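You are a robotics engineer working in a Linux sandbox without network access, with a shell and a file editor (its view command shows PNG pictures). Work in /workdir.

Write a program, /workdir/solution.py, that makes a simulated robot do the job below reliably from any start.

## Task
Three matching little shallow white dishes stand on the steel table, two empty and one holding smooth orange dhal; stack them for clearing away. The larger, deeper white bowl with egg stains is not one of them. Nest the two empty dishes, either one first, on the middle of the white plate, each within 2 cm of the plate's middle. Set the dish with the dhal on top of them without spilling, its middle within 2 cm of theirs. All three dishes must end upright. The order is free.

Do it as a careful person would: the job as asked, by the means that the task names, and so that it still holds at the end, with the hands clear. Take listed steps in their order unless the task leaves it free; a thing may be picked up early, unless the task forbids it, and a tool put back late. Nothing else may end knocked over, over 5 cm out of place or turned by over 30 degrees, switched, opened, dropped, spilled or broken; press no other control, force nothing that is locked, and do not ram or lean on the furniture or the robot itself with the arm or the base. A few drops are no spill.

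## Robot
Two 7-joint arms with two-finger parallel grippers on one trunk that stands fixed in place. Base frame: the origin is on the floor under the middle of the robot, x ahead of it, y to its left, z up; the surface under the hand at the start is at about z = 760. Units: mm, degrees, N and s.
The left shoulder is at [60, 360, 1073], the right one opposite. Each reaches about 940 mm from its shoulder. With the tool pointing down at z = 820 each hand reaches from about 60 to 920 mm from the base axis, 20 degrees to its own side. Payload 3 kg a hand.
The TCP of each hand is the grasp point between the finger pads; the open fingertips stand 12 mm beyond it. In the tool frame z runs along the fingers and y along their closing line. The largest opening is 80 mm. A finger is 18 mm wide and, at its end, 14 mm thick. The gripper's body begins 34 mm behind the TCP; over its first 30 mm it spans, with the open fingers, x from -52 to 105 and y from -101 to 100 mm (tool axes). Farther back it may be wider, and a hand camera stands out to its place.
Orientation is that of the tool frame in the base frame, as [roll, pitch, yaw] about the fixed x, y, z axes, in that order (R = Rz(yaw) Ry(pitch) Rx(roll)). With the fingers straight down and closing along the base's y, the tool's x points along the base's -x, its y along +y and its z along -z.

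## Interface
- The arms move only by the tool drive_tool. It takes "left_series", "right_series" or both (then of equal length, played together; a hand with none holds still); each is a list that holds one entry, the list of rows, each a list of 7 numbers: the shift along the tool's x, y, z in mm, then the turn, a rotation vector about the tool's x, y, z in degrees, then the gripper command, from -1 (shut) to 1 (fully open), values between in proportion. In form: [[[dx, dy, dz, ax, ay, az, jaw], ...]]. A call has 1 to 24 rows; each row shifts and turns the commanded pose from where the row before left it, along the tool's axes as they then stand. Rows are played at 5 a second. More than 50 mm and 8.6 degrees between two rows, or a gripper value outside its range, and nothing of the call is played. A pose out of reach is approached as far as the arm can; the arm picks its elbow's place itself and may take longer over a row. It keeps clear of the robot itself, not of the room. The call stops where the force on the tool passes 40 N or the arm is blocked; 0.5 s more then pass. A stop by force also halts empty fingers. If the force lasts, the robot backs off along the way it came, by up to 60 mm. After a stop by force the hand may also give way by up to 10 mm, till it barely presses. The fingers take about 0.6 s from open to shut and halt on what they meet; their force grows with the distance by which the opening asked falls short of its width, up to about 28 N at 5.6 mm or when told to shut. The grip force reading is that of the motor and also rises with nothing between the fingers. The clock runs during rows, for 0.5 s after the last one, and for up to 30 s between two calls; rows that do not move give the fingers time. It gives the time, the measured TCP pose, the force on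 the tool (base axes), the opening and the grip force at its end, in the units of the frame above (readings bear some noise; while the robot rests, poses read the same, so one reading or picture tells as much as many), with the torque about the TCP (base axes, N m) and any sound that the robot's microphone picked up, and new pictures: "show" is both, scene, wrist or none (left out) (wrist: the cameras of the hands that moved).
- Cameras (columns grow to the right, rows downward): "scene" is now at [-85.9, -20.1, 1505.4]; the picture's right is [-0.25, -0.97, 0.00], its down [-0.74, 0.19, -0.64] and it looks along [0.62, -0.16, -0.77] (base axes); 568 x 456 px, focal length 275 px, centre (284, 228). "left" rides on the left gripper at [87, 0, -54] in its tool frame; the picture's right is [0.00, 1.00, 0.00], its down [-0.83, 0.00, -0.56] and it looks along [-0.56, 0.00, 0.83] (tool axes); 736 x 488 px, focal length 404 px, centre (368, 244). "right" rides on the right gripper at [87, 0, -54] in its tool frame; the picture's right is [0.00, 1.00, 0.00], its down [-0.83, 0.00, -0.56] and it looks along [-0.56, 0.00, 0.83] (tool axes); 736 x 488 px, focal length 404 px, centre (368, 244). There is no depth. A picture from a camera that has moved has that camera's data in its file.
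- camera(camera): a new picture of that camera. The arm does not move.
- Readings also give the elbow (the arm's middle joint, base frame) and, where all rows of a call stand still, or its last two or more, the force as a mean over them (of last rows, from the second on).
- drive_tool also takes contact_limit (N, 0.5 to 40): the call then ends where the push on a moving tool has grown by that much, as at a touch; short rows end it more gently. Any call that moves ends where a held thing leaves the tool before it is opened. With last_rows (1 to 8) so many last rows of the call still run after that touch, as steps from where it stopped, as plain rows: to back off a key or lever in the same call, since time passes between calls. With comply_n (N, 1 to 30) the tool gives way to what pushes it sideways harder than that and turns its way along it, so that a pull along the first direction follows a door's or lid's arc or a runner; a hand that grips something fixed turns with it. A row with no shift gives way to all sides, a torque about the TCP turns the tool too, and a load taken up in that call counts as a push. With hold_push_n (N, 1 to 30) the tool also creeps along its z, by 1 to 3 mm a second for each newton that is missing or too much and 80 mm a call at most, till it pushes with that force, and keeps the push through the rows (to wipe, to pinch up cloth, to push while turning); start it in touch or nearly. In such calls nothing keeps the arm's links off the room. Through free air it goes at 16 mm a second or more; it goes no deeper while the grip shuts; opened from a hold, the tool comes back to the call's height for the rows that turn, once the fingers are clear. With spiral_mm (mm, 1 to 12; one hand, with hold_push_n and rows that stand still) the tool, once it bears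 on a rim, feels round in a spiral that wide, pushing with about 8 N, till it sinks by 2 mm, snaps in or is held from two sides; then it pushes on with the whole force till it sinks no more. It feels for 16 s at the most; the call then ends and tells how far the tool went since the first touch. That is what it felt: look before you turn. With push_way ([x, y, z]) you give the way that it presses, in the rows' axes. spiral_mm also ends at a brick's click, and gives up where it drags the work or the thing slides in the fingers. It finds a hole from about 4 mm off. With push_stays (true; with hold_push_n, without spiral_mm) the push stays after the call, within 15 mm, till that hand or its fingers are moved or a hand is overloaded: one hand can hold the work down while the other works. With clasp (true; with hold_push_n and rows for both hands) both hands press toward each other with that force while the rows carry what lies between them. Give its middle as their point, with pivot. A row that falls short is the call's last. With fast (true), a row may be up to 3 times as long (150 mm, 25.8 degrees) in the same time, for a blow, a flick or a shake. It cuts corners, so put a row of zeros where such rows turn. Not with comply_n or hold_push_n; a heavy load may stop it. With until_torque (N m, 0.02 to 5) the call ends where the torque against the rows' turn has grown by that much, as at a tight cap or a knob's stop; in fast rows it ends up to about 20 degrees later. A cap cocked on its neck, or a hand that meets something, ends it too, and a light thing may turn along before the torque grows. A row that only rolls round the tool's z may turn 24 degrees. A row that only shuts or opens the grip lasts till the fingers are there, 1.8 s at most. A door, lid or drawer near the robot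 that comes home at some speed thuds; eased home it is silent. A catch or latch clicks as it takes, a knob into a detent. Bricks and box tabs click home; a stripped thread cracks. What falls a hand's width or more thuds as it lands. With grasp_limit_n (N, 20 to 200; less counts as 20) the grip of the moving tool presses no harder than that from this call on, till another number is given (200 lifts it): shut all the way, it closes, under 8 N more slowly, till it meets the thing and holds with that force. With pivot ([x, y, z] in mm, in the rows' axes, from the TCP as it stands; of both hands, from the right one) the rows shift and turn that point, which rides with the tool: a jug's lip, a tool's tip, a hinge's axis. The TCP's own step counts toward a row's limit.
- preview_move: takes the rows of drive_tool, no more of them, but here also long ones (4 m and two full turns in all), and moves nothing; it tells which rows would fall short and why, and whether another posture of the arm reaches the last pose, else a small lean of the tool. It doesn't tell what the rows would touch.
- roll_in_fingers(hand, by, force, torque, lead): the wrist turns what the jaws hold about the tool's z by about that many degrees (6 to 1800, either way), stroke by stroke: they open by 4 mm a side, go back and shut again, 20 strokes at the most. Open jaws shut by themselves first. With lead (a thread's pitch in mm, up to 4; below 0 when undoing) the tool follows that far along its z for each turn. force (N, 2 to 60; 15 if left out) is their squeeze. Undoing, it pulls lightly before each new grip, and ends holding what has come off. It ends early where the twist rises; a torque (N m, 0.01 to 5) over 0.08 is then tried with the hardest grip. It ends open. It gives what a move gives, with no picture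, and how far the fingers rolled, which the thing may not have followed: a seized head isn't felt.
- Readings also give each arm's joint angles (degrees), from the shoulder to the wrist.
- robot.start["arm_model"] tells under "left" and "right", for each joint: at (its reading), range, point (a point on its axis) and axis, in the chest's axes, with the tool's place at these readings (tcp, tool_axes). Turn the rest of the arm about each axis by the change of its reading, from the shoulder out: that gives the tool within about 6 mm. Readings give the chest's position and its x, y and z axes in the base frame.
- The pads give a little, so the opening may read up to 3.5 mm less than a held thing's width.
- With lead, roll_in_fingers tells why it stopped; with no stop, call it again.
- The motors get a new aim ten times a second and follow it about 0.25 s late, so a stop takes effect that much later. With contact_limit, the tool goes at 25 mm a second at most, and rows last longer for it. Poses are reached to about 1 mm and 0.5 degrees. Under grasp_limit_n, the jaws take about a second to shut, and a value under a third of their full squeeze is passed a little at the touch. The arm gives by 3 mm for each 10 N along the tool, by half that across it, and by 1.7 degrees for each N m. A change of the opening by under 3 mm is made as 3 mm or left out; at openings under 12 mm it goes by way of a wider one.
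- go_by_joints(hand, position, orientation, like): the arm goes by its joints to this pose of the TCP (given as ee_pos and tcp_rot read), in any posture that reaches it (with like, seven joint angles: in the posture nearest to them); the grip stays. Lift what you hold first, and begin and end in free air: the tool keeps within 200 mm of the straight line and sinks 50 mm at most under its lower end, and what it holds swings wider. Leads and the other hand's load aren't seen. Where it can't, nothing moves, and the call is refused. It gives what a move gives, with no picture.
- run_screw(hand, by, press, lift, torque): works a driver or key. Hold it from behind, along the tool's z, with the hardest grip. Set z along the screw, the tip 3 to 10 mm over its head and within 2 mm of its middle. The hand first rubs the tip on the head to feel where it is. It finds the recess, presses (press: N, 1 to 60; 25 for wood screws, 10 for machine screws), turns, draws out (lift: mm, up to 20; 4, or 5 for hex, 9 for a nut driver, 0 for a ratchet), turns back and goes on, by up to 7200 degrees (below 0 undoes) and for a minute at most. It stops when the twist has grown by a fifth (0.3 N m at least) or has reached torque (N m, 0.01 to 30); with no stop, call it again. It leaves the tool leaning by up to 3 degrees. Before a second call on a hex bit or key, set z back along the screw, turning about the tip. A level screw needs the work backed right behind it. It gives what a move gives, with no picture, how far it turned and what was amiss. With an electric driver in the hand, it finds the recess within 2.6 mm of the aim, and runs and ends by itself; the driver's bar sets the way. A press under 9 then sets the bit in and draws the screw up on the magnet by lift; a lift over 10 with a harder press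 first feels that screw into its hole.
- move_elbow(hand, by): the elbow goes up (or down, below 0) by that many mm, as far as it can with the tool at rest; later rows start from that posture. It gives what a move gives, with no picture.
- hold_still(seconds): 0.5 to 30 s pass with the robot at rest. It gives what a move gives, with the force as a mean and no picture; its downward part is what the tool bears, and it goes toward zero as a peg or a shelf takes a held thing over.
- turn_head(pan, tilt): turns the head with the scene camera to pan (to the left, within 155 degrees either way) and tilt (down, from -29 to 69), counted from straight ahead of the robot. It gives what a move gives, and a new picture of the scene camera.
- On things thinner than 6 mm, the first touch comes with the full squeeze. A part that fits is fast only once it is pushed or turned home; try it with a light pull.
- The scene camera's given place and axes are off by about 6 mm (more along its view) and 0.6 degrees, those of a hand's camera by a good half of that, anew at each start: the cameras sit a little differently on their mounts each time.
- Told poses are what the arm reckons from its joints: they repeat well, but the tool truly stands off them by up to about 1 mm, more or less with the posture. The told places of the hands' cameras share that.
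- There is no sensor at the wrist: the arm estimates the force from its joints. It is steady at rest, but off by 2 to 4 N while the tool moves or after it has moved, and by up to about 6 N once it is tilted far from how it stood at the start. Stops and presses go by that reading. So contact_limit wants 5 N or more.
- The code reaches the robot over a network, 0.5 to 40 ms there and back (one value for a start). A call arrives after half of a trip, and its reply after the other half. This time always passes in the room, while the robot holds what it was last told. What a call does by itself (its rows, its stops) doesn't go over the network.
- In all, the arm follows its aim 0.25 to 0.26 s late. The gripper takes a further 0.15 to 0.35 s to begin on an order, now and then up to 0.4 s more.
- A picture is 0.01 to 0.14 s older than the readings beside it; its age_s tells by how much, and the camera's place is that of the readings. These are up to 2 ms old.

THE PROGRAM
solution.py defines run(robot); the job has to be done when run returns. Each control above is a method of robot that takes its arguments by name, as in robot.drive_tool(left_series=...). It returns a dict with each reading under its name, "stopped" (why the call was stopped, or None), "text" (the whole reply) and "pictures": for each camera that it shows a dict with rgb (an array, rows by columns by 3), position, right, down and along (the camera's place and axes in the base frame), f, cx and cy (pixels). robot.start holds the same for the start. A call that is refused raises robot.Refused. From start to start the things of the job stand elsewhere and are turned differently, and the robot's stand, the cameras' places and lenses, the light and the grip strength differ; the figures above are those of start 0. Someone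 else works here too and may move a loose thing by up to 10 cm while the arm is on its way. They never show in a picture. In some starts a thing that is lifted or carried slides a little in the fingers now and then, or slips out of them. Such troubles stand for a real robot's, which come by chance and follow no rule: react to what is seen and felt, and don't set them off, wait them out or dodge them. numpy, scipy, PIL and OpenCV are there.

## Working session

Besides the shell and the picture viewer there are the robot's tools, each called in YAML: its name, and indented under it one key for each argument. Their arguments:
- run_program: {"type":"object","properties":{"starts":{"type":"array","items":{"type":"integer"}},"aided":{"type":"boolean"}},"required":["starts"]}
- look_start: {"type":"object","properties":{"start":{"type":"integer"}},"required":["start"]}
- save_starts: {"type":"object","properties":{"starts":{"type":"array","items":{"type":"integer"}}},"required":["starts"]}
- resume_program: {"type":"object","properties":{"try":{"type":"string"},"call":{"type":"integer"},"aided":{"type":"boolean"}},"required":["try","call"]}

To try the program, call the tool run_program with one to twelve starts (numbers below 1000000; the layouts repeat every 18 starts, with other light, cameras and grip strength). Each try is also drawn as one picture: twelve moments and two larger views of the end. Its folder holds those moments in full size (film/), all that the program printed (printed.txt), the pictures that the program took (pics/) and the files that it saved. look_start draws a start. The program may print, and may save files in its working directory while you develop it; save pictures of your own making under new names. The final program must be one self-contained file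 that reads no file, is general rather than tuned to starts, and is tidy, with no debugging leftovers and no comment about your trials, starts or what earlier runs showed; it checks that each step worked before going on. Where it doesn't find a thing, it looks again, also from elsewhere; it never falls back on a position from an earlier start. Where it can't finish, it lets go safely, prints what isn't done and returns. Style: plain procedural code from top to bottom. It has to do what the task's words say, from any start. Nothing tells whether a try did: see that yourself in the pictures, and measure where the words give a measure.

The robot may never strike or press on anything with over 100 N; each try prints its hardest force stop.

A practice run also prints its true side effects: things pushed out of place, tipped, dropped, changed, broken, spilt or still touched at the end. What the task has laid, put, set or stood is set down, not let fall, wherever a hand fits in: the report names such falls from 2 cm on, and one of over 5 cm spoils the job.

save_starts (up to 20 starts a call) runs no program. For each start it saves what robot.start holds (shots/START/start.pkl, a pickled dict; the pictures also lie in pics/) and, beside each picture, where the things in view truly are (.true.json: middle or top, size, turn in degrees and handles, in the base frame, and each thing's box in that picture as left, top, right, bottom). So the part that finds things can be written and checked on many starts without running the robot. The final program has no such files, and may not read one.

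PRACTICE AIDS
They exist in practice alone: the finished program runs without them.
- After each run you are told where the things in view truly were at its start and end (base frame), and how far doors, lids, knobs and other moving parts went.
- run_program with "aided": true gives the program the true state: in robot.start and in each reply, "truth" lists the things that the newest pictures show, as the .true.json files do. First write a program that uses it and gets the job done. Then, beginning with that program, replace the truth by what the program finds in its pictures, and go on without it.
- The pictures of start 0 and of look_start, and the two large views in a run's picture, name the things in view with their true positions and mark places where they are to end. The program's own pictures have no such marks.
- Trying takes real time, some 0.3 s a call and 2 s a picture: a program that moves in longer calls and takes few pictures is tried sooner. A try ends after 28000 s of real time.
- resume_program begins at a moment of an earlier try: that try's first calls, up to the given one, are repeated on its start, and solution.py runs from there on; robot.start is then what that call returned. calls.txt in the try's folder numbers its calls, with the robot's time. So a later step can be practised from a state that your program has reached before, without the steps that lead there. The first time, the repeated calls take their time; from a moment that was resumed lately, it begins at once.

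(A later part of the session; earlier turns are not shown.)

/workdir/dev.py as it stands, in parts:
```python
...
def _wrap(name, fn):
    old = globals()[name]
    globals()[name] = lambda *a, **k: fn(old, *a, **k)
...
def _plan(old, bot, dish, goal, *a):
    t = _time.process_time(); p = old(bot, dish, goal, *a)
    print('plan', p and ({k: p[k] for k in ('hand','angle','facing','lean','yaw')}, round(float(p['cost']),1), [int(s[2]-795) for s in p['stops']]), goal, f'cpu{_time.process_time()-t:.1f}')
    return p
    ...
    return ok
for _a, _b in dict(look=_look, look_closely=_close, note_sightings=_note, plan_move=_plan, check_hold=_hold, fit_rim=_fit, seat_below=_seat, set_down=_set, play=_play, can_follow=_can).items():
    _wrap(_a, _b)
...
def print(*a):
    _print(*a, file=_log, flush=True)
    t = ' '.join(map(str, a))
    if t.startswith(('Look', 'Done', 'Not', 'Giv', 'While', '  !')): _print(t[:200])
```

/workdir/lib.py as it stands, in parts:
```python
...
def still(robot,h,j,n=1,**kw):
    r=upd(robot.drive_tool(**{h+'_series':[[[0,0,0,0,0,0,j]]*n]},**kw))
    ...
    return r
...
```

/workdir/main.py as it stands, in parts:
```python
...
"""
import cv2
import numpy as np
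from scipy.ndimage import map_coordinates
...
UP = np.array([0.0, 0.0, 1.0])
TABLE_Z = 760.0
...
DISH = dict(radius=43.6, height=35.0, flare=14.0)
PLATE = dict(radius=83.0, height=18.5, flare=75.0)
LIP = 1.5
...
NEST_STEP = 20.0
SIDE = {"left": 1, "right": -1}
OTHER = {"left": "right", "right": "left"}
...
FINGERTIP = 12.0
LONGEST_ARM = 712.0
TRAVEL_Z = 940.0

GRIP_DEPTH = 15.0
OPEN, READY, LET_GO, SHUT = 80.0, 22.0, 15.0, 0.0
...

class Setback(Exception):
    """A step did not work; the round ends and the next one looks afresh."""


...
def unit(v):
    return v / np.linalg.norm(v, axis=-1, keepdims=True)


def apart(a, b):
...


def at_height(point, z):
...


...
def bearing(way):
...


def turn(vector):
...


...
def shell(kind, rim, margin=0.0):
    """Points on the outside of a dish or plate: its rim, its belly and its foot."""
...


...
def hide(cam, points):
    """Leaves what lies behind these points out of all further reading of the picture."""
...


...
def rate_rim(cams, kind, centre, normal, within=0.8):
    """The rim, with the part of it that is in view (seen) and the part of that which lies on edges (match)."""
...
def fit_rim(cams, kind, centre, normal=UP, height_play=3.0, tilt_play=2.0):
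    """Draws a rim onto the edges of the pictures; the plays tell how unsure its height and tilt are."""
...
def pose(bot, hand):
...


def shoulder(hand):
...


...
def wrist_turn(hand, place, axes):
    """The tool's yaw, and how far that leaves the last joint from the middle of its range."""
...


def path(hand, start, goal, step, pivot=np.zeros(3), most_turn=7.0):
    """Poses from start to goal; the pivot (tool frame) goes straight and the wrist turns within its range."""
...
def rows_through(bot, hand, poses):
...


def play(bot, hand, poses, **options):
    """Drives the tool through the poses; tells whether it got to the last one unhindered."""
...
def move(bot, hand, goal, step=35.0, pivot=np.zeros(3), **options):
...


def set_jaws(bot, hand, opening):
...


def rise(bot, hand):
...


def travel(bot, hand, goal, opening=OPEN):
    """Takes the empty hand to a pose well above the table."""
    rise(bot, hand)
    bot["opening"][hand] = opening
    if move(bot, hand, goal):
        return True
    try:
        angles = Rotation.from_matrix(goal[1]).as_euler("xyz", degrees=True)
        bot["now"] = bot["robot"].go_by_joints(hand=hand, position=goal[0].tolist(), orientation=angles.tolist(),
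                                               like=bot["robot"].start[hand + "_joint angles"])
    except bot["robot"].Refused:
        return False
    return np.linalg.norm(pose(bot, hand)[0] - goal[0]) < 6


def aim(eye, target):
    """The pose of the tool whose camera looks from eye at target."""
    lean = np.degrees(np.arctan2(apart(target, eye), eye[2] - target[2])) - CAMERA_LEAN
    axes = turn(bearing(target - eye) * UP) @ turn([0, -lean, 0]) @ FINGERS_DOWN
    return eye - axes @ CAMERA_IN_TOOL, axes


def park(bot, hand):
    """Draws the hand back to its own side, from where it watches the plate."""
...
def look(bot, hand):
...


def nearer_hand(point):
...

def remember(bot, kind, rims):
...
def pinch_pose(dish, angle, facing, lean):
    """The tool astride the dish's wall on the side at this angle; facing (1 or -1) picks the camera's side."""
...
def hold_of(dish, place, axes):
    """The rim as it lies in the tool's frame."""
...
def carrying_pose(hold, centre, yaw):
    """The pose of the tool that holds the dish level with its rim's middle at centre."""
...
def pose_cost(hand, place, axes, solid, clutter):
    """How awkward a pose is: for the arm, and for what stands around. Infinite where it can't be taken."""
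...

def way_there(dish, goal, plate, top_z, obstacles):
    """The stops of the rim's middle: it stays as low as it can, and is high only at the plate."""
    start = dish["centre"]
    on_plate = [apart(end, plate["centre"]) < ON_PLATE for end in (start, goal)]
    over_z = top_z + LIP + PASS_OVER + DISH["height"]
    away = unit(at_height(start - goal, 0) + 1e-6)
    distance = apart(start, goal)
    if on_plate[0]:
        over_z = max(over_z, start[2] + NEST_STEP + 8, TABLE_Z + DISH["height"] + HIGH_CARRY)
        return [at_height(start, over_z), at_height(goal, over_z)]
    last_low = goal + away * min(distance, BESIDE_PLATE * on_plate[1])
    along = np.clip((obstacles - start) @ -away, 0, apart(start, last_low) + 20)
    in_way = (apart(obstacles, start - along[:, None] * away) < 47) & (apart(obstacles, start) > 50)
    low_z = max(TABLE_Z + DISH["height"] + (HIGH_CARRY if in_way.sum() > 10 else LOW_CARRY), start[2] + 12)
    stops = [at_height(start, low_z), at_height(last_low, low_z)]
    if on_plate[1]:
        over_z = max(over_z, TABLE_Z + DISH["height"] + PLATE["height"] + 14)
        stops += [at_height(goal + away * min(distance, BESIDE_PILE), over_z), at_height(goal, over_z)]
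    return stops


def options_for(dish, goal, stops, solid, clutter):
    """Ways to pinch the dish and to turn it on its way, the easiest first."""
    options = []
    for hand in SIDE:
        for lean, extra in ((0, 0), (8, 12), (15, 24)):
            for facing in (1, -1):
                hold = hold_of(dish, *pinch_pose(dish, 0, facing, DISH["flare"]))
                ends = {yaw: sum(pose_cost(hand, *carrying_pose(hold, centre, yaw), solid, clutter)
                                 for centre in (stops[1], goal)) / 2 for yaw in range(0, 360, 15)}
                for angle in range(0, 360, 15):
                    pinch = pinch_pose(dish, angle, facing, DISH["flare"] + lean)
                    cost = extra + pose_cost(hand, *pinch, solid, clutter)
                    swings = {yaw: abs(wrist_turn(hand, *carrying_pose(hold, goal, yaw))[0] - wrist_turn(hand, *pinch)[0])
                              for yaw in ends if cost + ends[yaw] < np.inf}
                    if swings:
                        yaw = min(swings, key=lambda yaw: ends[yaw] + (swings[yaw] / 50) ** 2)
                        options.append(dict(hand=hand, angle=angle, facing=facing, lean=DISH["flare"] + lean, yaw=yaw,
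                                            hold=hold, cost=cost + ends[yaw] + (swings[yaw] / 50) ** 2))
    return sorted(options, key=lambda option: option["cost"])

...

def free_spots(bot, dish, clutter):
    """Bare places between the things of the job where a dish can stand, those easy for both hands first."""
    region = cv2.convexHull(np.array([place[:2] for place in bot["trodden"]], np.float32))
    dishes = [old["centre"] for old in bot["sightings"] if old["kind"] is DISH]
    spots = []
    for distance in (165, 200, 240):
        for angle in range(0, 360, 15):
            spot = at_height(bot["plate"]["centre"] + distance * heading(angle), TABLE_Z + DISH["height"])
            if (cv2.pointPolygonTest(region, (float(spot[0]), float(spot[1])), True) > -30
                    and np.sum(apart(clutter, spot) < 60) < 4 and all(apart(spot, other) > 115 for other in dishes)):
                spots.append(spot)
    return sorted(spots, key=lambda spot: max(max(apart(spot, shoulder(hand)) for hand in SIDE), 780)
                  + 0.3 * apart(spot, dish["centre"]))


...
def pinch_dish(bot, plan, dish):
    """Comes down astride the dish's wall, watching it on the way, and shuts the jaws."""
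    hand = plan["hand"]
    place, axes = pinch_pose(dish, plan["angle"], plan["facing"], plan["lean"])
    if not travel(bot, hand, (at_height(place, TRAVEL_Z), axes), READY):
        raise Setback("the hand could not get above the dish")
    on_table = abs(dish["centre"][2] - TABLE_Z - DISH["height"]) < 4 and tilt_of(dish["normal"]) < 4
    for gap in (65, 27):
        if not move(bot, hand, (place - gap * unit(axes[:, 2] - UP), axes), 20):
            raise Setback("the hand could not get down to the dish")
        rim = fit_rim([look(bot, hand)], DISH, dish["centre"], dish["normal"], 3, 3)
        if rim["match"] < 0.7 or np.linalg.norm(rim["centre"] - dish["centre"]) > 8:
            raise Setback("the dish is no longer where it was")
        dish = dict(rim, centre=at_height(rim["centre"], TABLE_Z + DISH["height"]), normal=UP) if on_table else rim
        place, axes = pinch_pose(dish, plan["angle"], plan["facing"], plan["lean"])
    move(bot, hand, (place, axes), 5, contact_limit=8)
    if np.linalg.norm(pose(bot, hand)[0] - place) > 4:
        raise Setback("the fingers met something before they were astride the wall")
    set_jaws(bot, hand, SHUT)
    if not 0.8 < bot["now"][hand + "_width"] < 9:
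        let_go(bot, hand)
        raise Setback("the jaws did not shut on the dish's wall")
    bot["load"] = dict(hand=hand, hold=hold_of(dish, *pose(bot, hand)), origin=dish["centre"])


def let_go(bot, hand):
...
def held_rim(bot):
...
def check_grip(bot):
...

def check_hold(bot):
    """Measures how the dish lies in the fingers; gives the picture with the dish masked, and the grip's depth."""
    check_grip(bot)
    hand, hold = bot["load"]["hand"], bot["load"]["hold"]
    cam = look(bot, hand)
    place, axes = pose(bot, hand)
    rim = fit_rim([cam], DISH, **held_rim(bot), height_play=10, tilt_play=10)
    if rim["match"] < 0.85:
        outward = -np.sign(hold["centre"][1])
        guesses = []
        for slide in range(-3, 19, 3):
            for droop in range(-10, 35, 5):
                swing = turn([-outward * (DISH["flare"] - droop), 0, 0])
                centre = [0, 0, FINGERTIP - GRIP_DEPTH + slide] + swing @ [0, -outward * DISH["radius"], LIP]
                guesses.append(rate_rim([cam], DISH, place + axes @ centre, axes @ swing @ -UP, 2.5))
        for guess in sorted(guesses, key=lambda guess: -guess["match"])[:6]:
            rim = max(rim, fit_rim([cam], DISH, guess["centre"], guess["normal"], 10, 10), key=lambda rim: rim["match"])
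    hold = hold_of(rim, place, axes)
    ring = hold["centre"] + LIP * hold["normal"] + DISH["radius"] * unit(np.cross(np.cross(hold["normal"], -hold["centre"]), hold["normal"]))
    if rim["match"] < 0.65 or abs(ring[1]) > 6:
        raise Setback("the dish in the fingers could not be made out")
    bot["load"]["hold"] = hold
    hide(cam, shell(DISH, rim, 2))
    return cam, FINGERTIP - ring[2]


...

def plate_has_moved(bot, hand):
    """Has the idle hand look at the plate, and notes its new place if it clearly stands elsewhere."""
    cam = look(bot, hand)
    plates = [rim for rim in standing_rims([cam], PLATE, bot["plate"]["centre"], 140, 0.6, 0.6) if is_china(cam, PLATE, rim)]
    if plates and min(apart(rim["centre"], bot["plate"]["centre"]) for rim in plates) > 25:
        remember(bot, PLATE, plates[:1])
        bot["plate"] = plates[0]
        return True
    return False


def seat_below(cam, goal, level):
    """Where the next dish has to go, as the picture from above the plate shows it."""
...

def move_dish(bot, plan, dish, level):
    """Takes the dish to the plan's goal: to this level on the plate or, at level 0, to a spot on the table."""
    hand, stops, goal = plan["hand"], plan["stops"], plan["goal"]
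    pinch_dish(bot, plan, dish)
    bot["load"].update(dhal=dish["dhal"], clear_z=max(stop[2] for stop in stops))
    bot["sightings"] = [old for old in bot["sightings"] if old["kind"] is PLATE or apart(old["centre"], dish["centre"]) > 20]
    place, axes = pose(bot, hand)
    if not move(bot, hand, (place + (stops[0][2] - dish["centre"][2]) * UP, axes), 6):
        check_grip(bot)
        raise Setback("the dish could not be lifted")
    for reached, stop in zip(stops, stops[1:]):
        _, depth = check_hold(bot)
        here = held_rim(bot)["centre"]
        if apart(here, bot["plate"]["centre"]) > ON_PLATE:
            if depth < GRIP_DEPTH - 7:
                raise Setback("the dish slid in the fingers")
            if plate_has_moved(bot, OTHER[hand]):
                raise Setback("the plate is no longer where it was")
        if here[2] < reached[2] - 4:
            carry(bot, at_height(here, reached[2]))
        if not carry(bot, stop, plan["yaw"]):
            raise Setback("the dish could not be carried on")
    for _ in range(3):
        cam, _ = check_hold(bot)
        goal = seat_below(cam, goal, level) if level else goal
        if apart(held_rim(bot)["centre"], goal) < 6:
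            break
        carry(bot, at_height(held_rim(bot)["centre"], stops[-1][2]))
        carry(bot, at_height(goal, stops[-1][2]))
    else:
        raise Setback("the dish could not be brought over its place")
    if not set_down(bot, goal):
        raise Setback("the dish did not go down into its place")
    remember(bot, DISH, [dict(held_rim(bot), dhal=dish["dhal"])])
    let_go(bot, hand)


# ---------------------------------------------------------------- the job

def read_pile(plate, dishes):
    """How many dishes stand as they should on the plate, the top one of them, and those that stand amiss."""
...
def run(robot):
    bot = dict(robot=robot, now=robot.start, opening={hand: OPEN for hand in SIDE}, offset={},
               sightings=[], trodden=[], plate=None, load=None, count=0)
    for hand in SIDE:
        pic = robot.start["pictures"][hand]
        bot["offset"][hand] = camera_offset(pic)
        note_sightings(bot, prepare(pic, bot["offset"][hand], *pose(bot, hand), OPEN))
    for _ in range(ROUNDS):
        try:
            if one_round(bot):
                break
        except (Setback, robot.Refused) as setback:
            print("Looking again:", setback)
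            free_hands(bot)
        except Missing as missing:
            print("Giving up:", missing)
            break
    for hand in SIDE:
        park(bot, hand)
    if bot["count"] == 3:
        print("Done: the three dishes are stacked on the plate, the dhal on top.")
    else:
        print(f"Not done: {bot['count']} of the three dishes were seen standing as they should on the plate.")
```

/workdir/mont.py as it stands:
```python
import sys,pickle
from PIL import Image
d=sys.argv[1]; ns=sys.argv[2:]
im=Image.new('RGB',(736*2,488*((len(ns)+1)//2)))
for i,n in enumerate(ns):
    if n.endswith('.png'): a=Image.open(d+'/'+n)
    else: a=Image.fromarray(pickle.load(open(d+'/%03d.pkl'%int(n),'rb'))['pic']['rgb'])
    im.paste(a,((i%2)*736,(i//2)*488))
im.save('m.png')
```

View /workdir/m.png

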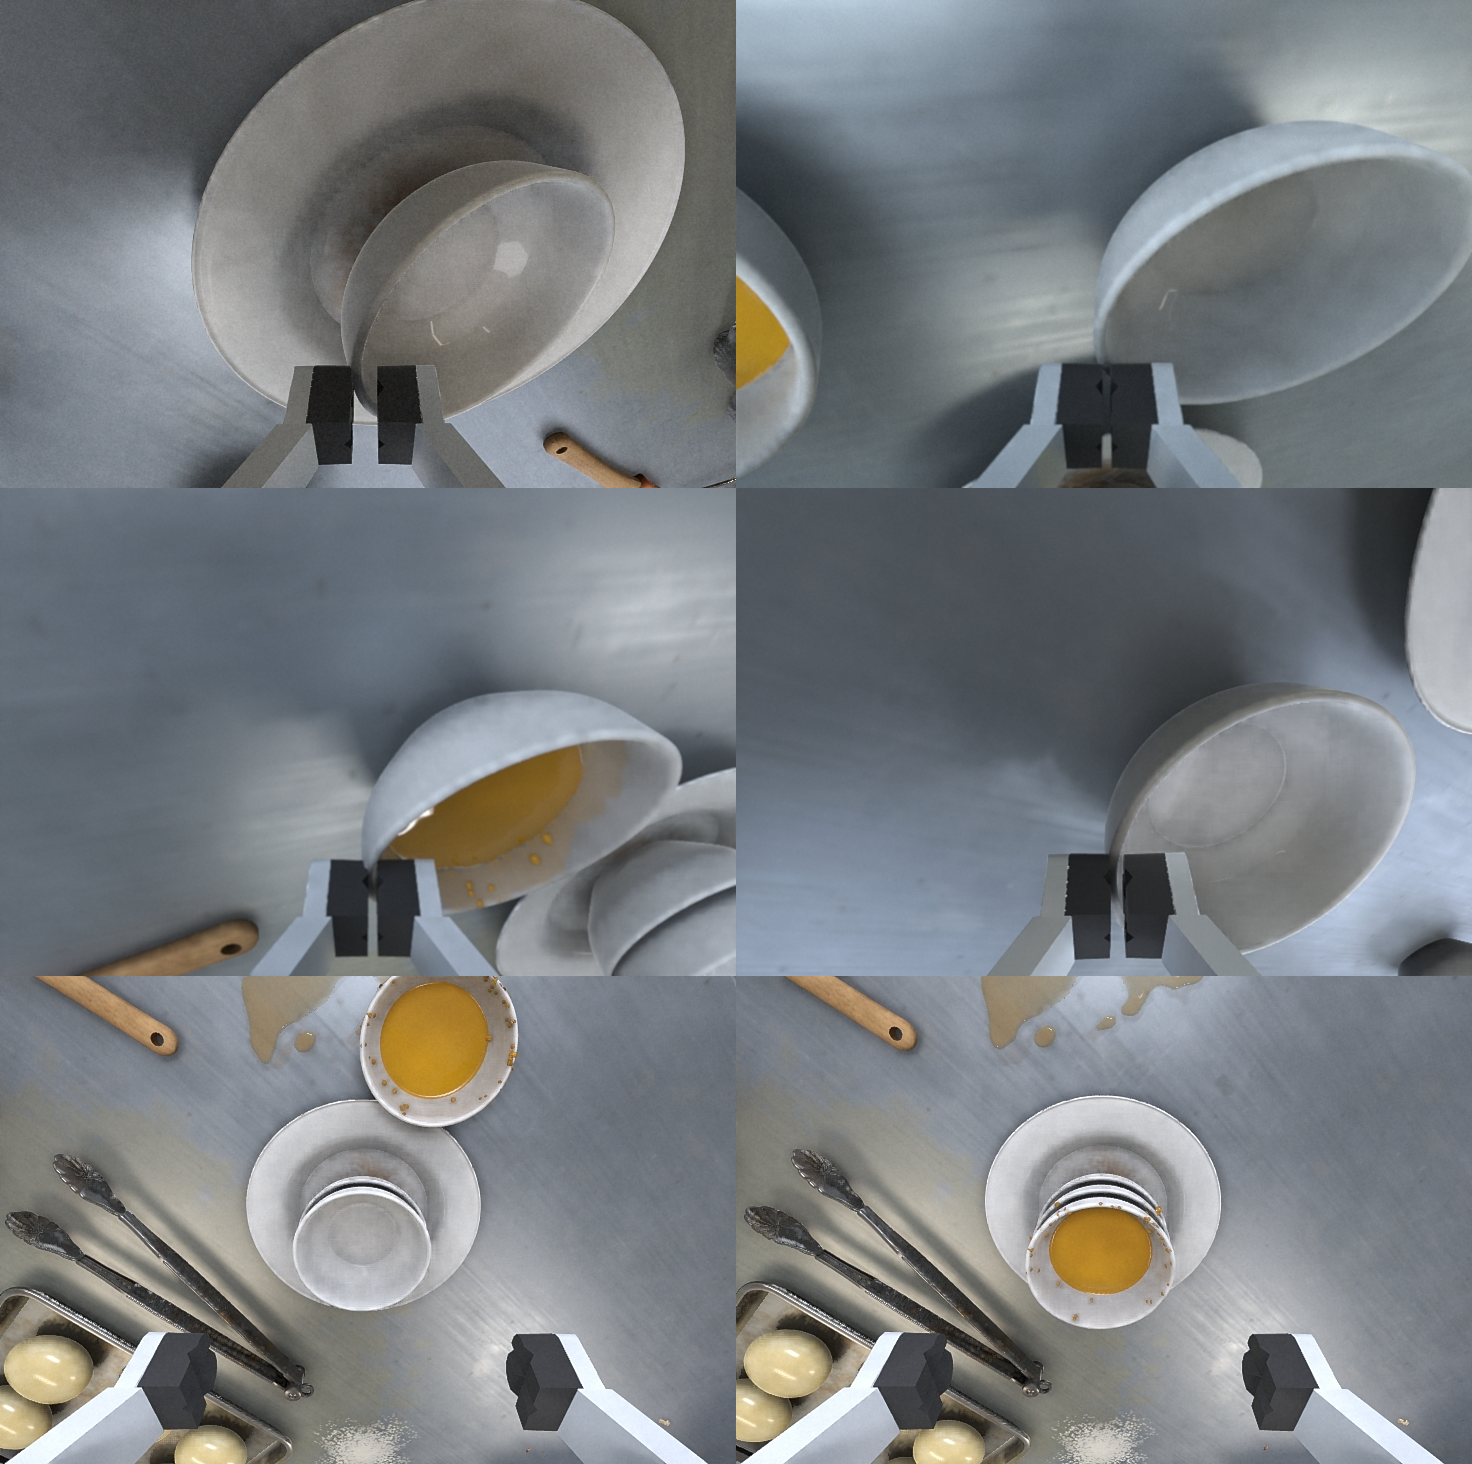

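```bash
cd /workdir && cp main.py main_v1.py && python3 - <<'E'
s=open('main.py').read()
def swap(a,b,new):
    global s
    i=s.index(a); j=s.index(b,i)
    s=s[:i]+new+s[j:]
s=s.replace('TRAVEL_Z = 940.0','TRAVEL_Z = 960.0')
swap('GRIP_DEPTH = 15.0','\n\nclass Setback','''GRIP_DEPTH, FIRM_DEPTH = 15.0, 8.0
OPEN, READY, LET_GO, SHUT = 80.0, 22.0, 15.0, 0.0
LOW_CARRY, HIGH_CARRY, PASS_OVER, HOVER = 16.0, 44.0, 13.0, 16.0
BESIDE_PLATE, ON_PLATE, BESIDE_PILE = 140.0, 125.0, 105.0
ROUNDS = 25
''')
swap('def travel(','def aim(','''def travel(bot, hand, goal, opening=OPEN):
    """Takes the empty hand, elbow up, to a pose well above the table; tells whether it got there."""
    rise(bot, hand)
    if bot["opening"][hand] != opening:
        set_jaws(bot, hand, opening)
    place, axes = goal
    angles = Rotation.from_matrix(axes).as_euler("xyz", degrees=True)
    posture = np.array([-SIDE[hand] * bearing(place - shoulder(hand)), 20, 0, 110, 0, 55,
                        SIDE[hand] * wrist_turn(hand, place, axes)[1] - 45])
    try:
        bot["now"] = bot["robot"].go_by_joints(hand=hand, position=place.tolist(), orientation=angles.tolist(),
                                               like=posture.tolist())
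    except bot["robot"].Refused:
        return move(bot, hand, goal)
    return np.linalg.norm(pose(bot, hand)[0] - place) < 6


''')
swap('def way_there(','def free_spots(','''def way_there(dish, goal, plate, top_z, obstacles):
    """The legs of the way of the rim's middle: up, low over the table, and in one arc onto the plate."""
    start = dish["centre"]
    over_z = max(top_z + LIP + PASS_OVER + DISH["height"], goal[2] + HOVER)
    if apart(start, plate["centre"]) < ON_PLATE:
        over_z = max(over_z, start[2] + NEST_STEP + 8)
        return [[at_height(start, over_z)], [at_height(goal, over_z), goal + HOVER * UP]]
    to_plate = apart(goal, plate["centre"]) < ON_PLATE
    away = unit(at_height(start - goal, 0))
    last_low = goal + away * min(apart(start, goal), BESIDE_PLATE * to_plate)
    along = np.clip((obstacles - start) @ -away, 0, apart(start, last_low) + 20)
    in_way = (apart(obstacles, start - along[:, None] * away) < 47) & (apart(obstacles, start) > 50)
    low_z = max(TABLE_Z + DISH["height"] + (HIGH_CARRY if in_way.sum() > 10 else LOW_CARRY), start[2] + 12)
    legs = [[at_height(start, low_z)], [at_height(last_low, low_z)]]
    if to_plate:
        legs.append([at_height(goal + away * BESIDE_PILE, over_z), at_height(goal, over_z), goal + HOVER * UP])
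    return legs


def options_for(dish, legs, solid, clutter):
    """Ways to pinch the dish and to turn it on its way."""
    options = []
    for hand, facing in product(SIDE, (1, -1)):
        for more_lean in (0, 8, 15):
            lean = DISH["flare"] + more_lean
            hold = hold_of(dish, *pinch_pose(dish, 0, facing, DISH["flare"]))
            ends = []
            for yaw in range(0, 360, 15):
                poses = [carrying_pose(hold, leg[-1], yaw) for leg in legs[1:]]
                ends.append((yaw, wrist_turn(hand, *poses[-1])[0],
                             np.mean([pose_cost(hand, *end, solid, clutter) for end in poses])))
            for angle in range(0, 360, 15):
                pinch = pinch_pose(dish, angle, facing, lean)
                first = wrist_turn(hand, *pinch)[0]
                cost, yaw = min((cost + ((last - first) / 50) ** 2, yaw) for yaw, last, cost in ends)
                cost += 1.6 * more_lean + pose_cost(hand, *pinch, solid, clutter)
                if cost < np.inf:
                    options.append(dict(hand=hand, angle=angle, facing=facing, lean=lean, yaw=yaw, hold=hold, cost=cost))
    return options


def can_follow(bot, hand, poses):
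    """Asks the robot whether the arm can go through these poses from where it is."""
    way = []
    for start, goal in zip([pose(bot, hand)] + poses, poses):
        way += path(hand, start, goal, 200, most_turn=30)
    reply = bot["robot"].preview_move(**{hand + "_series": [rows_through(bot, hand, way[:24])]})
    return "would fall short" not in reply["text"]


def plan_move(bot, dish, goal, top_z, clutter):
    """Chooses the hand, its hold and the way to goal, and brings that hand above the dish; None if neither can."""
    plate = bot["plate"]
    others = [old for old in bot["sightings"] if old["kind"] is DISH and apart(old["centre"], dish["centre"]) > 20]
    solid = np.vstack([shell(PLATE, plate)] + [shell(DISH, other) for other in others])
    obstacles = np.vstack([clutter, solid[apart(solid, goal) > 100]])
    legs = way_there(dish, goal, plate, top_z, obstacles)
    options = options_for(dish, legs, solid, clutter)
    options.sort(key=lambda option: option["cost"] + 6 * bot["stalled"].count((option["hand"], option["facing"])))
    refused = []
    for option in options:
        hand = option["hand"]
        if refused.count((hand, option["facing"])) == 4:
            continue
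        place, axes = pinch = pinch_pose(dish, option["angle"], option["facing"], option["lean"])
        poses = [pinch, (place + (legs[0][0][2] - dish["centre"][2]) * UP, axes)]
        poses += [carrying_pose(option["hold"], centre, option["yaw"]) for centre in sum(legs[1:], [])]
        swing = path(hand, poses[1], poses[2], 30, option["hold"]["centre"], 15)
        if any(pose_cost(hand, *step, solid, clutter) == np.inf for step in swing):
            continue
        park(bot, OTHER[hand])
        poses.append(carrying_pose(option["hold"], goal, option["yaw"]))
        if travel(bot, hand, (at_height(place, TRAVEL_Z), axes), READY) and can_follow(bot, hand, poses):
            return dict(option, legs=legs, goal=goal)
        refused.append((hand, option["facing"]))
    return None


''')
s=s.replace('import cv2\n','from itertools import product\n\nimport cv2\n',1)
s=s.replace('''    if not travel(bot, hand, (at_height(place, TRAVEL_Z), axes), READY):
        raise Setback("the hand could not get above the dish")
''','')
swap('def check_hold(','def plate_has_moved(','''def rim_in_fingers(bot, cam):
    """Finds the held dish in its hand's picture, also where it has slid down and droops."""
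    place, axes = pose(bot, bot["load"]["hand"])
    rim = fit_rim([cam], DISH, **held_rim(bot), height_play=10, tilt_play=10)
    if rim["match"] > 0.85:
        return rim
    outward = -np.sign(bot["load"]["hold"]["centre"][1])
    guesses = []
    for slide, droop in product(range(-3, 19, 3), range(-10, 35, 5)):
        swing = turn([-outward * (DISH["flare"] - droop), 0, 0])
        centre = [0, 0, FINGERTIP - GRIP_DEPTH + slide] + swing @ [0, -outward * DISH["radius"], LIP]
        guesses.append(rate_rim([cam], DISH, place + axes @ centre, axes @ swing @ -UP, 2.5))
    guesses.sort(key=lambda guess: -guess["match"])
    rims = [fit_rim([cam], DISH, guess["centre"], guess["normal"], 10, 10) for guess in guesses[:6]]
    return max([rim] + rims, key=lambda rim: rim["match"])


def check_hold(bot):
    """Measures how the dish lies in the fingers; gives the picture with the dish masked, and the grip's depth."""
    hand = bot["load"]["hand"]
    for again in (False, True):
        if again:
            bot["now"] = bot["robot"].hold_still(seconds=0.5)
        check_grip(bot)
        cam = look(bot, hand)
        rim = rim_in_fingers(bot, cam)
        hold = hold_of(rim, *pose(bot, hand))
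        to_fingers = unit(np.cross(np.cross(hold["normal"], -hold["centre"]), hold["normal"]))
        lip = hold["centre"] + LIP * hold["normal"] + DISH["radius"] * to_fingers
        depth = FINGERTIP - lip[2] if rim["match"] > 0.65 and abs(lip[1]) < 6 else 0.0
        if depth > FIRM_DEPTH:
            break
    if rim["match"] > 0.65 and abs(lip[1]) < 15:
        bot["load"]["hold"] = hold
    hide(cam, shell(DISH, held_rim(bot), 2))
    return cam, depth


def carry(bot, centres, step, yaw=None, **options):
    """Takes the held dish, level, through these places of its rim's middle; tells whether it got to the last.

    It gathers and loses speed gradually, up to a step in each row, so that the dhal lies still.
    """
    hand, hold = bot["load"]["hand"], bot["load"]["hold"]
    fine = [pose(bot, hand)]
    yaw = bearing(-fine[0][1][:, 0]) if yaw is None else yaw
    for centre in centres:
        fine += path(hand, fine[-1], carrying_pose(hold, centre, yaw), step / 15, hold["centre"], 0.5)
    t = np.linspace(0, 1, len(fine) // 10 + 2)[1:]
    picks = np.round((3 * t ** 2 - 2 * t ** 3) * (len(fine) - 1)).astype(int)
    arrived = play(bot, hand, [fine[pick] for pick in picks], **options)
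    check_grip(bot)
    return arrived


def set_down(bot, centre):
    """Lowers the held dish until it stands with its rim near centre; tells whether it does."""
    for over, step, limit in ((6, 5, 7), (-4, 2, 5), (-4, 2, 5)):
        if held_rim(bot)["centre"][2] > centre[2] + max(over, 3):
            carry(bot, [centre + over * UP], step, contact_limit=limit)
    return held_rim(bot)["centre"][2] < centre[2] + 6


def put_back(bot):
    """Stands the held dish on the table if it is just above it, or else where it came from."""
    load, here = bot["load"], held_rim(bot)["centre"]
    spot = at_height(here, TABLE_Z + DISH["height"])
    if apart(here, bot["plate"]["centre"]) < ON_PLATE - 5 or here[2] > spot[2] + LOW_CARRY + 8:
        spot = load["origin"]
        carry(bot, [at_height(here, load["clear_z"]), at_height(spot, load["clear_z"]), spot + HOVER * UP], 30)
    set_down(bot, spot)
    remember(bot, DISH, [dict(held_rim(bot), dhal=load["dhal"])])
    let_go(bot, load["hand"])


''')
swap('def move_dish(','# ---------------------------------------------------------------- the job','''def move_dish(bot, plan, dish, level):
    """Takes the dish to the plan's goal: to this level on the plate or, at level 0, to a spot on the table."""
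    hand, legs, goal = plan["hand"], plan["legs"], plan["goal"]
    clear_z = max(centre[2] for centre in sum(legs, []))
    pinch_dish(bot, plan, dish)
    bot["load"].update(dhal=dish["dhal"], clear_z=clear_z)
    bot["sightings"] = [old for old in bot["sightings"]
                        if old["kind"] is PLATE or apart(old["centre"], dish["centre"]) > 20]
    place, axes = pose(bot, hand)
    if not move(bot, hand, (place + (legs[0][0][2] - dish["centre"][2]) * UP, axes), 6):
        check_grip(bot)
        raise Setback("the dish could not be lifted")
    for done, leg in zip(legs, legs[1:]):
        _, depth = check_hold(bot)
        here = held_rim(bot)["centre"]
        if apart(done[-1], bot["plate"]["centre"]) > ON_PLATE - 5:
            if depth < FIRM_DEPTH:
                raise Setback("the dish slid in the fingers")
            if plate_has_moved(bot, OTHER[hand]):
                raise Setback("the plate is no longer where it was")
        if not carry(bot, [at_height(here, done[-1][2])] + leg, 45 if len(leg) > 1 else 28, plan["yaw"]):
            bot["stalled"].append((hand, plan["facing"]))
            raise Setback("the dish could not be carried on")
    for _ in range(3):
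        cam, depth = check_hold(bot)
        here = held_rim(bot)["centre"]
        if depth < FIRM_DEPTH and apart(here, goal) < 15:
            break
        goal = seat_below(cam, goal, level) if level else goal
        if apart(here, goal) < 7:
            break
        carry(bot, [at_height(here, clear_z), at_height(goal, clear_z), goal + HOVER * UP], 20)
    else:
        raise Setback("the dish could not be brought over its place")
    if not set_down(bot, goal) and depth > FIRM_DEPTH:
        raise Setback("the dish did not go down into its place")
    remember(bot, DISH, [dict(held_rim(bot), dhal=dish["dhal"])])
    let_go(bot, hand)


''')
s=s.replace('sightings=[], trodden=[],','sightings=[], trodden=[], stalled=[],')
open('main.py','w').write(s)
d=open('dev.py').read()
d=d.replace("[int(s[2]-795) for s in p['stops']]","[int(s[2]-795) for s in sum(p['legs'],[])]")
d=d.replace("for _a, _b in dict(","""def _travel(old, bot, hand, goal, *a):
    t = bot['now']['time_s']; ok = old(bot, hand, goal, *a)
    print('  travel' if ok else '  !travel', hand, goal[0], np.round(bot['now'][hand+'_joint angles']), f"{bot['now']['time_s']-t:.1f}s", bot['now']['stopped'] or '')
    return ok
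def _carry(old, bot, centres, step, *a, **k):
    t = bot['now']['time_s']; ok = old(bot, centres, step, *a, **k)
    if step > 10: print(f"  carry {step} {bot['now']['time_s']-t:.1f}s")
    return ok
for _a, _b in dict(travel=_travel, carry=_carry, """)
open('dev.py','w').write(d)
E
cat main.py dev.py > solution.py && python3 -c "import solution"; rm -f log.txt
```

```text
(no output)
```

run_program:
  starts: [11,14]

```text
start 11: the program ran to its end; ended at 133 s after 101 calls; force stops 0; side effects: none; picture: runs/015_start11/film.png
truly, at the start (base frame, mm): dhal dish middle [696.0, 73.0, 778.0], turned -164.0 degrees; used plate middle [751.0, -101.0, 770.0], turned -178.0 degrees; dhal dish middle [515.0, 2.0, 778.0], turned 9.0 degrees; dhal dish middle [513.0, -389.0, 778.0], turned -143.0 degrees; oil brush middle [750.0, -395.0, 766.0], turned -78.0 degrees; dough crumb middle [670.0, 265.0, 761.0], turned -90.0 degrees; steel turner middle [550.0, -650.0, 770.0], turned -90.0 degrees; egg middle [504.0, 462.0, 856.0], turned 1.0 degrees; steel oil dish middle [890.0, -390.0, 784.0], turned -90.0 degrees
truly, at the end (base frame, mm): dhal dish middle [751.0, -100.0, 784.0], turned -164.0 degrees; used plate middle [751.0, -101.0, 770.0], turned -178.0 degrees; dhal dish middle [751.0, -101.0, 804.0], turned -7.0 degrees; dhal dish middle [752.0, -100.0, 824.0], turned -92.0 degrees; egg middle [504.0, 462.0, 856.0], turned 1.0 degrees; egg middle [534.0, 521.0, 840.0], turned -20.0 degrees; egg middle [562.0, 494.0, 820.0], turned 135.0 degrees; egg middle [522.0, 583.0, 826.0], turned 90.0 degrees; egg middle [565.0, 559.0, 820.0], turned -18.0 degrees; egg middle [559.0, 609.0, 827.0], turned 163.0 degrees; steel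 basin middle [604.0, 511.0, 822.0], turned -90.0 degrees; egg middle [599.0, 431.0, 785.0], turned 173.0 degrees; steel turner middle [550.0, -650.0, 770.0], turned -90.0 degrees; egg middle [611.0, 579.0, 822.0], turned 93.0 degrees; egg middle [603.0, 514.0, 786.0], turned 80.0 degrees; egg middle [610.0, 620.0, 838.0], turned -32.0 degrees
Done: the three dishes are stacked on the plate, the dhal on top.

start 14: the program ran to its end; ended at 140 s after 105 calls; force stops 0; side effects: none; picture: runs/015_start14/film.png
truly, at the start (base frame, mm): dhal dish middle [830.0, 224.0, 778.0], turned 125.0 degrees; used plate middle [671.0, -26.0, 770.0], turned -179.0 degrees; dhal dish middle [479.0, 125.0, 778.0], turned -142.0 degrees; dhal dish middle [500.0, -59.0, 778.0], turned 62.0 degrees; egg middle [454.0, 562.0, 856.0], turned 1.0 degrees; dough crumb middle [620.0, 365.0, 761.0], turned -90.0 degrees; egg middle [474.0, 543.0, 820.0], turned -7.0 degrees; dough crumb middle [641.0, 364.0, 761.0], turned -90.0 degrees; egg middle [591.0, 519.0, 785.0], turned 87.0 degrees; egg middle [549.0, 531.0, 785.0], turned 173.0 degrees; egg middle [502.0, 531.0, 785.0], turned -166.0 degrees; oil brush middle [700.0, -295.0, 766.0], turned -78.0 degrees; egg middle [512.0, 594.0, 820.0], turned 135.0 degrees; steel tongs middle [845.0, -76.0, 775.0], turned -93.0 degrees; egg middle [577.0, 569.0, 786.0], turned -135.0 degrees; egg middle [483.0, 621.0, 840.0], turned -20.0 degrees
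truly, at the end (base frame, mm): dhal dish middle [671.0, -25.0, 784.0], turned 122.0 degrees; used plate middle [671.0, -26.0, 770.0], turned -179.0 degrees; dhal dish middle [671.0, -27.0, 804.0], turned -116.0 degrees; dhal dish middle [672.0, -25.0, 824.0], turned 31.0 degrees; egg middle [454.0, 562.0, 856.0], turned 1.0 degrees; egg middle [483.0, 621.0, 840.0], turned -20.0 degrees; egg middle [512.0, 594.0, 820.0], turned 135.0 degrees; steel turner middle [500.0, -550.0, 770.0], turned -90.0 degrees; egg middle [472.0, 683.0, 826.0], turned 90.0 degrees; steel basin middle [553.0, 611.0, 822.0], turned -90.0 degrees; egg middle [577.0, 569.0, 786.0], turned -135.0 degrees; egg middle [508.0, 709.0, 827.0], turned 163.0 degrees; dough crumb middle [620.0, 365.0, 761.0], turned -90.0 degrees; egg middle [628.0, 560.0, 785.0], turned 119.0 degrees; egg middle [608.0, 601.0, 785.0], turned 64.0 degrees; egg middle [560.0, 720.0, 838.0], turned -32.0 degrees
Done: the three dishes are stacked on the plate, the dhal on top.
```

```bash
cd /workdir && cut -c1-200 runs/015_start11/log.txt; python3 mont.py runs/015_start14 $(grep -B1 "^  seat" runs/015_start14/log.txt | grep -o '#[0-9]*' | tr -d '#') $(ls runs/015_start14/*.pkl | tail -1 | xargs basename | cut -c1-3)
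```

```text
#0 wide ['P[ 750. -106.]1.00', 'D[514.  -3.]1.00', 'D[696.  68.]0.99']
#0 wide ['D[514.  -3.]1.00', 'D[696.  68.]0.99', 'P[ 750. -101.]1.00', 'D[ 514. -389.]1.00', 'D[1008. -208.]0.74']
  travel left [ 383.7  510.  1051.7] [-28. -38.   2. 159.   6.  52. -30.] 2.9s 
  travel right [ 704.1 -103.7  974.6] [20. 36.  2. 80.  1. 72. 17.] 2.2s 
  travel right [ 713.6 -129.   974.6] [ 20.  35.   1.  80.  -3.  72. -17.] 1.5s 
t6.6 #2 close [ 750. -101.] P ['[ 751.2 -100.7  782.4]/0 m1.00 s1.00'] D [] cpu1.5
  travel right [ 366.5 -442.1 1088.4] [-35. -52.   6. 164.  37.  64. -88.] 4.6s 
  travel left [661.5  98.8 974.6] [ 28.  28.  -4.  92.  -0.  67. -18.] 2.8s 
  travel left [650.3  74.2 974.6] [25. 28.  1. 92.  2. 67. 17.] 1.5s 
t15.5 #4 close [696.  68.] P ['[ 749.5 -103.9  781.7]/1 m0.99 s0.77'] D ['[695.5  70.4 792.8]/3 m1.00 s1.00'] cpu1.5
  travel left [658.4  91.8 960. ] [  26.   19.   -2.  115.    8.   30. -102.] 7.1s 
plan ({'hand': 'left', 'angle': 150, 'facing': -1, 'lean': 14.0, 'yaw': 240}, 1.2, [16, 16, 36, 36, 22]) [ 751.2 -100.7  801. ] cpu0.1
  #7 hold [696.6  72.4 813. ]/1 depth 14.8 w4.2
  carry 28 1.2s
  #9 hold [707.8  33.  811.3]/1 depth 14.9 w4.2
  carry 45 1.9s
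  #11 hold [ 751.4 -102.2  818.3]/1 depth 15.5 w4.2
  seat [ 750.8 -100.7  780.5]/1 m0.99 s0.46 expected [ 751.2 -100.7  801. ]
  set True [-0.  -0.1  0.9] F [-1.0, -0.1, -1.4] stopped in row 8 (le
  travel left [ 351.7  428.3 1090.6] [-37. -52.   5. 163.  37.  72. -99.] 5.1s 
  travel right [ 705.1 -103.5  974.6] [20. 36.  1. 80.  2. 72. 17.] 3.2s 
  travel right [ 714.6 -128.9  974.6] [ 20.  36.   1.  80.  -3.  72. -16.] 1.5s 
t50.7 #13 close [ 751. -101.] P ['[ 750.9 -100.6  782.7]/0 m0.98 s1.00'] D ['[751.  -99.8 802.8]/1 m1.00 s1.00'] cpu1.4
  travel right [470.6 -19.5 974.6] [ 46.   8.  -7. 122.   4.  58.  16.] 3.2s 
  travel right [487.4 -40.7 974.6] [ 30.   8.   8. 122.  -4.  58. -16.] 1.4s 
t55.3 #15 close [514.  -3.] P ['[ 750.8 -100.1  781.7]/0 m1.00 s0.63'] D ['[514.8   2.4 796.9]/1 m1.00 s1.00'] cpu1.7
  travel right [514.8 -40.5 960. ] [  22.    7.   11.  130.   16.   37. -159.] 8.0s 
plan ({'hand': 'right', 'angle': 270, 'facing': 1, 'lean': 14.0, 'yaw': 165}, 1.7, [16, 16, 58, 58, 42]) [751.  -99.8 821. ] cpu0.1
  #18 hold [515.6   1.5 810.4]/1 depth 16.2 w4.2
  carry 28 2.7s
  #20 hold [622.  -42.9 810.5]/0 depth 15.4 w4.2
  carry 45 2.0s
  #22 hold [750.8 -99.5 835.8]/0 depth 15.3 w4.2
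  seat [ 750.3 -100.   801. ]/0 m0.97 s0.41 expected [751.  -99.8 821. ]
  set True [-0.1  0.6  0.1] F [0.0, -2.0, 0.9] stopped in row 8 (ri
  travel right [ 704.8 -103.5  974.6] [21. 36.  1. 80.  2. 72. 17.] 6.9s 
  travel right [ 714.3 -128.8  974.6] [ 20.  36.   1.  80.  -3.  72. -17.] 1.5s 
t91.0 #24 close [ 751. -101.] P ['[ 751.  -100.8  782.6]/0 m0.98 s0.98'] D ['[ 751.8 -100.6  821.9]/0 m1.00 s1.00'] cpu1.7
  travel right [ 470.5 -372.7  974.6] [-11. -12.   8. 146.   5.  53.  14.] 4.3s 
  travel right [ 468.8 -399.7  974.6] [ -6. -12.   1. 146.  -3.  53. -17.] 1.4s 
t96.7 #26 close [ 514. -389.] P [] D ['[ 513.4 -388.6  796.6]/1 m1.00 s1.00 dhal'] cpu1.6
  travel right [ 534.8 -351.5  960. ] [ -4.   1.   9. 134. -16.  54.  45.] 5.7s 
plan ({'hand': 'right', 'angle': 60, 'facing': 1, 'lean': 14.0, 'yaw': 15}, 2.9, [16, 16, 76, 76, 62]) [ 751.8 -100.6  841. ] cpu0.2
  #29 hold [ 513.6 -390.   810.5]/1 depth 15.2 w4.4
  carry 28 5.1s
  #31 hold [ 662.7 -207.8  810.1]/1 depth 15.6 w3.6
  carry 45 2.0s
  #33 hold [ 751.2 -100.1  857.5]/0 depth 15.7 w3.6
  seat [ 751.8 -100.1  821.1]/0 m0.93 s0.43 expected [ 751.8 -100.6  841. ]
  set True [0.7 0.3 0.8] F [-0.1, -0.4, 0.0] stopped in row 8 (ri
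  travel right [ 704.9 -103.6  974.6] [20. 36.  1. 80.  2. 72. 17.] 3.1s 
  travel right [ 714.4 -129.   974.6] [ 19.  36.   1.  80.  -4.  72. -16.] 1.5s 
t128.6 #35 close [ 751. -101.] P ['[ 751.1 -100.9  782.7]/0 m1.00 s0.73'] D ['[753.6 -99.7 841.4]/1 m0.95 s1.00 dhal'] cpu1.6
  travel right [ 366.5 -442.1 1088.5] [-35. -52.   6. 164.  37.  64. -88.] 4.8s 
Done: the three dishes are stacked on the plate, the dhal on top.
```

View /workdir/m.png

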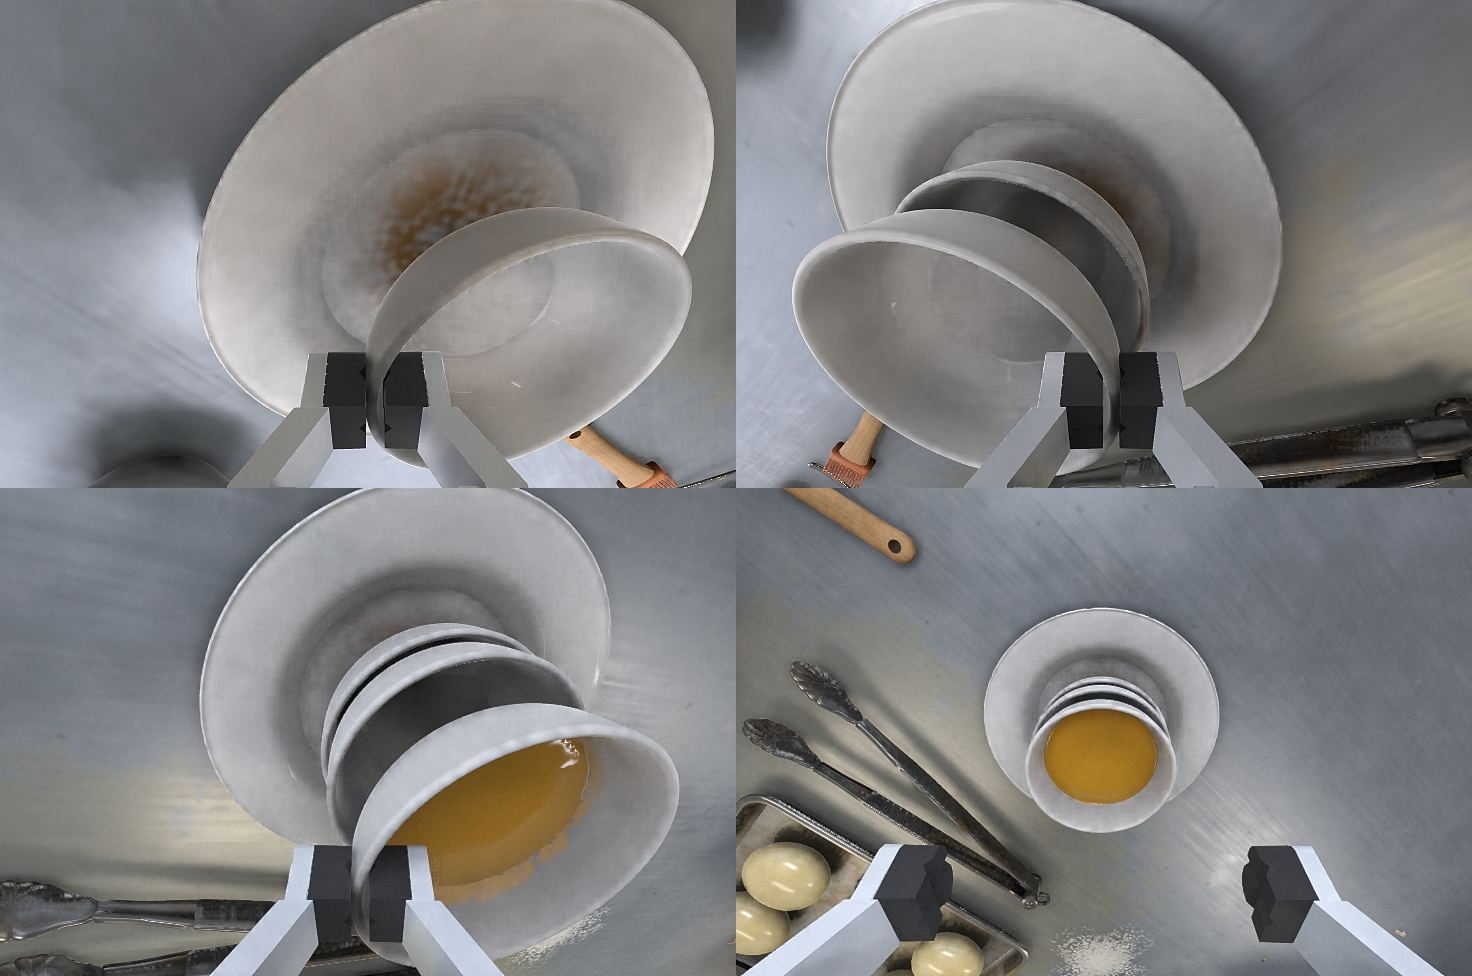

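```bash
cd /workdir && cat > drop.py <<'E'

# ======== practice only: drops a dish on purpose to exercise the recovery ========
import random as _random
_drops = []; _armed = [False]
def _carry2(old, bot, centres, step, *a, **k):
    key = (bot['count'])
    if step == 45 and key not in _drops and bot['count'] in DROP_AT:
        _drops.append(key); _armed[0] = True
    return old(bot, centres, step, *a, **k)
def _play2(old, bot, hand, poses, **k):
    if not _armed[0]: return old(bot, hand, poses, **k)
    _armed[0] = False
    rows = rows_through(bot, hand, poses[:24]); n = len(rows)
    i = _random.randint(0, max(n - 4, 0))
    for r in rows[i:i + 2]: r[6] = 11 / 40 - 1
    bot['now'] = bot['robot'].drive_tool(**{hand + '_series': [rows]})
    set_jaws(bot, hand, SHUT)
    print('  !drop row', i, 'of', n)
    return True
def _close2(old, bot, point, *a):
    v = old(bot, point, *a)
    t = bot['robot'].camera(camera=nearer_hand(point)).get('truth') or []
    print('   truth', [{k: x[k] for k in x if k not in ('box', 'size', 'name')} for x in t if 'dish' in x.get('name', '') and 'oil' not in x['name']] if isinstance(t, list) else t)
    return v
_wrap('carry', _carry2); _wrap('play', _play2)
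DROP_AT = (0, 1)
E
sed -i "s/print('  travel' if ok else '  !travel'/ok or print('  !travel'/" dev.py
cat main.py dev.py drop.py > solution.py && python3 -c "import solution"; rm -f log.txt
```

```text
(no output)
```

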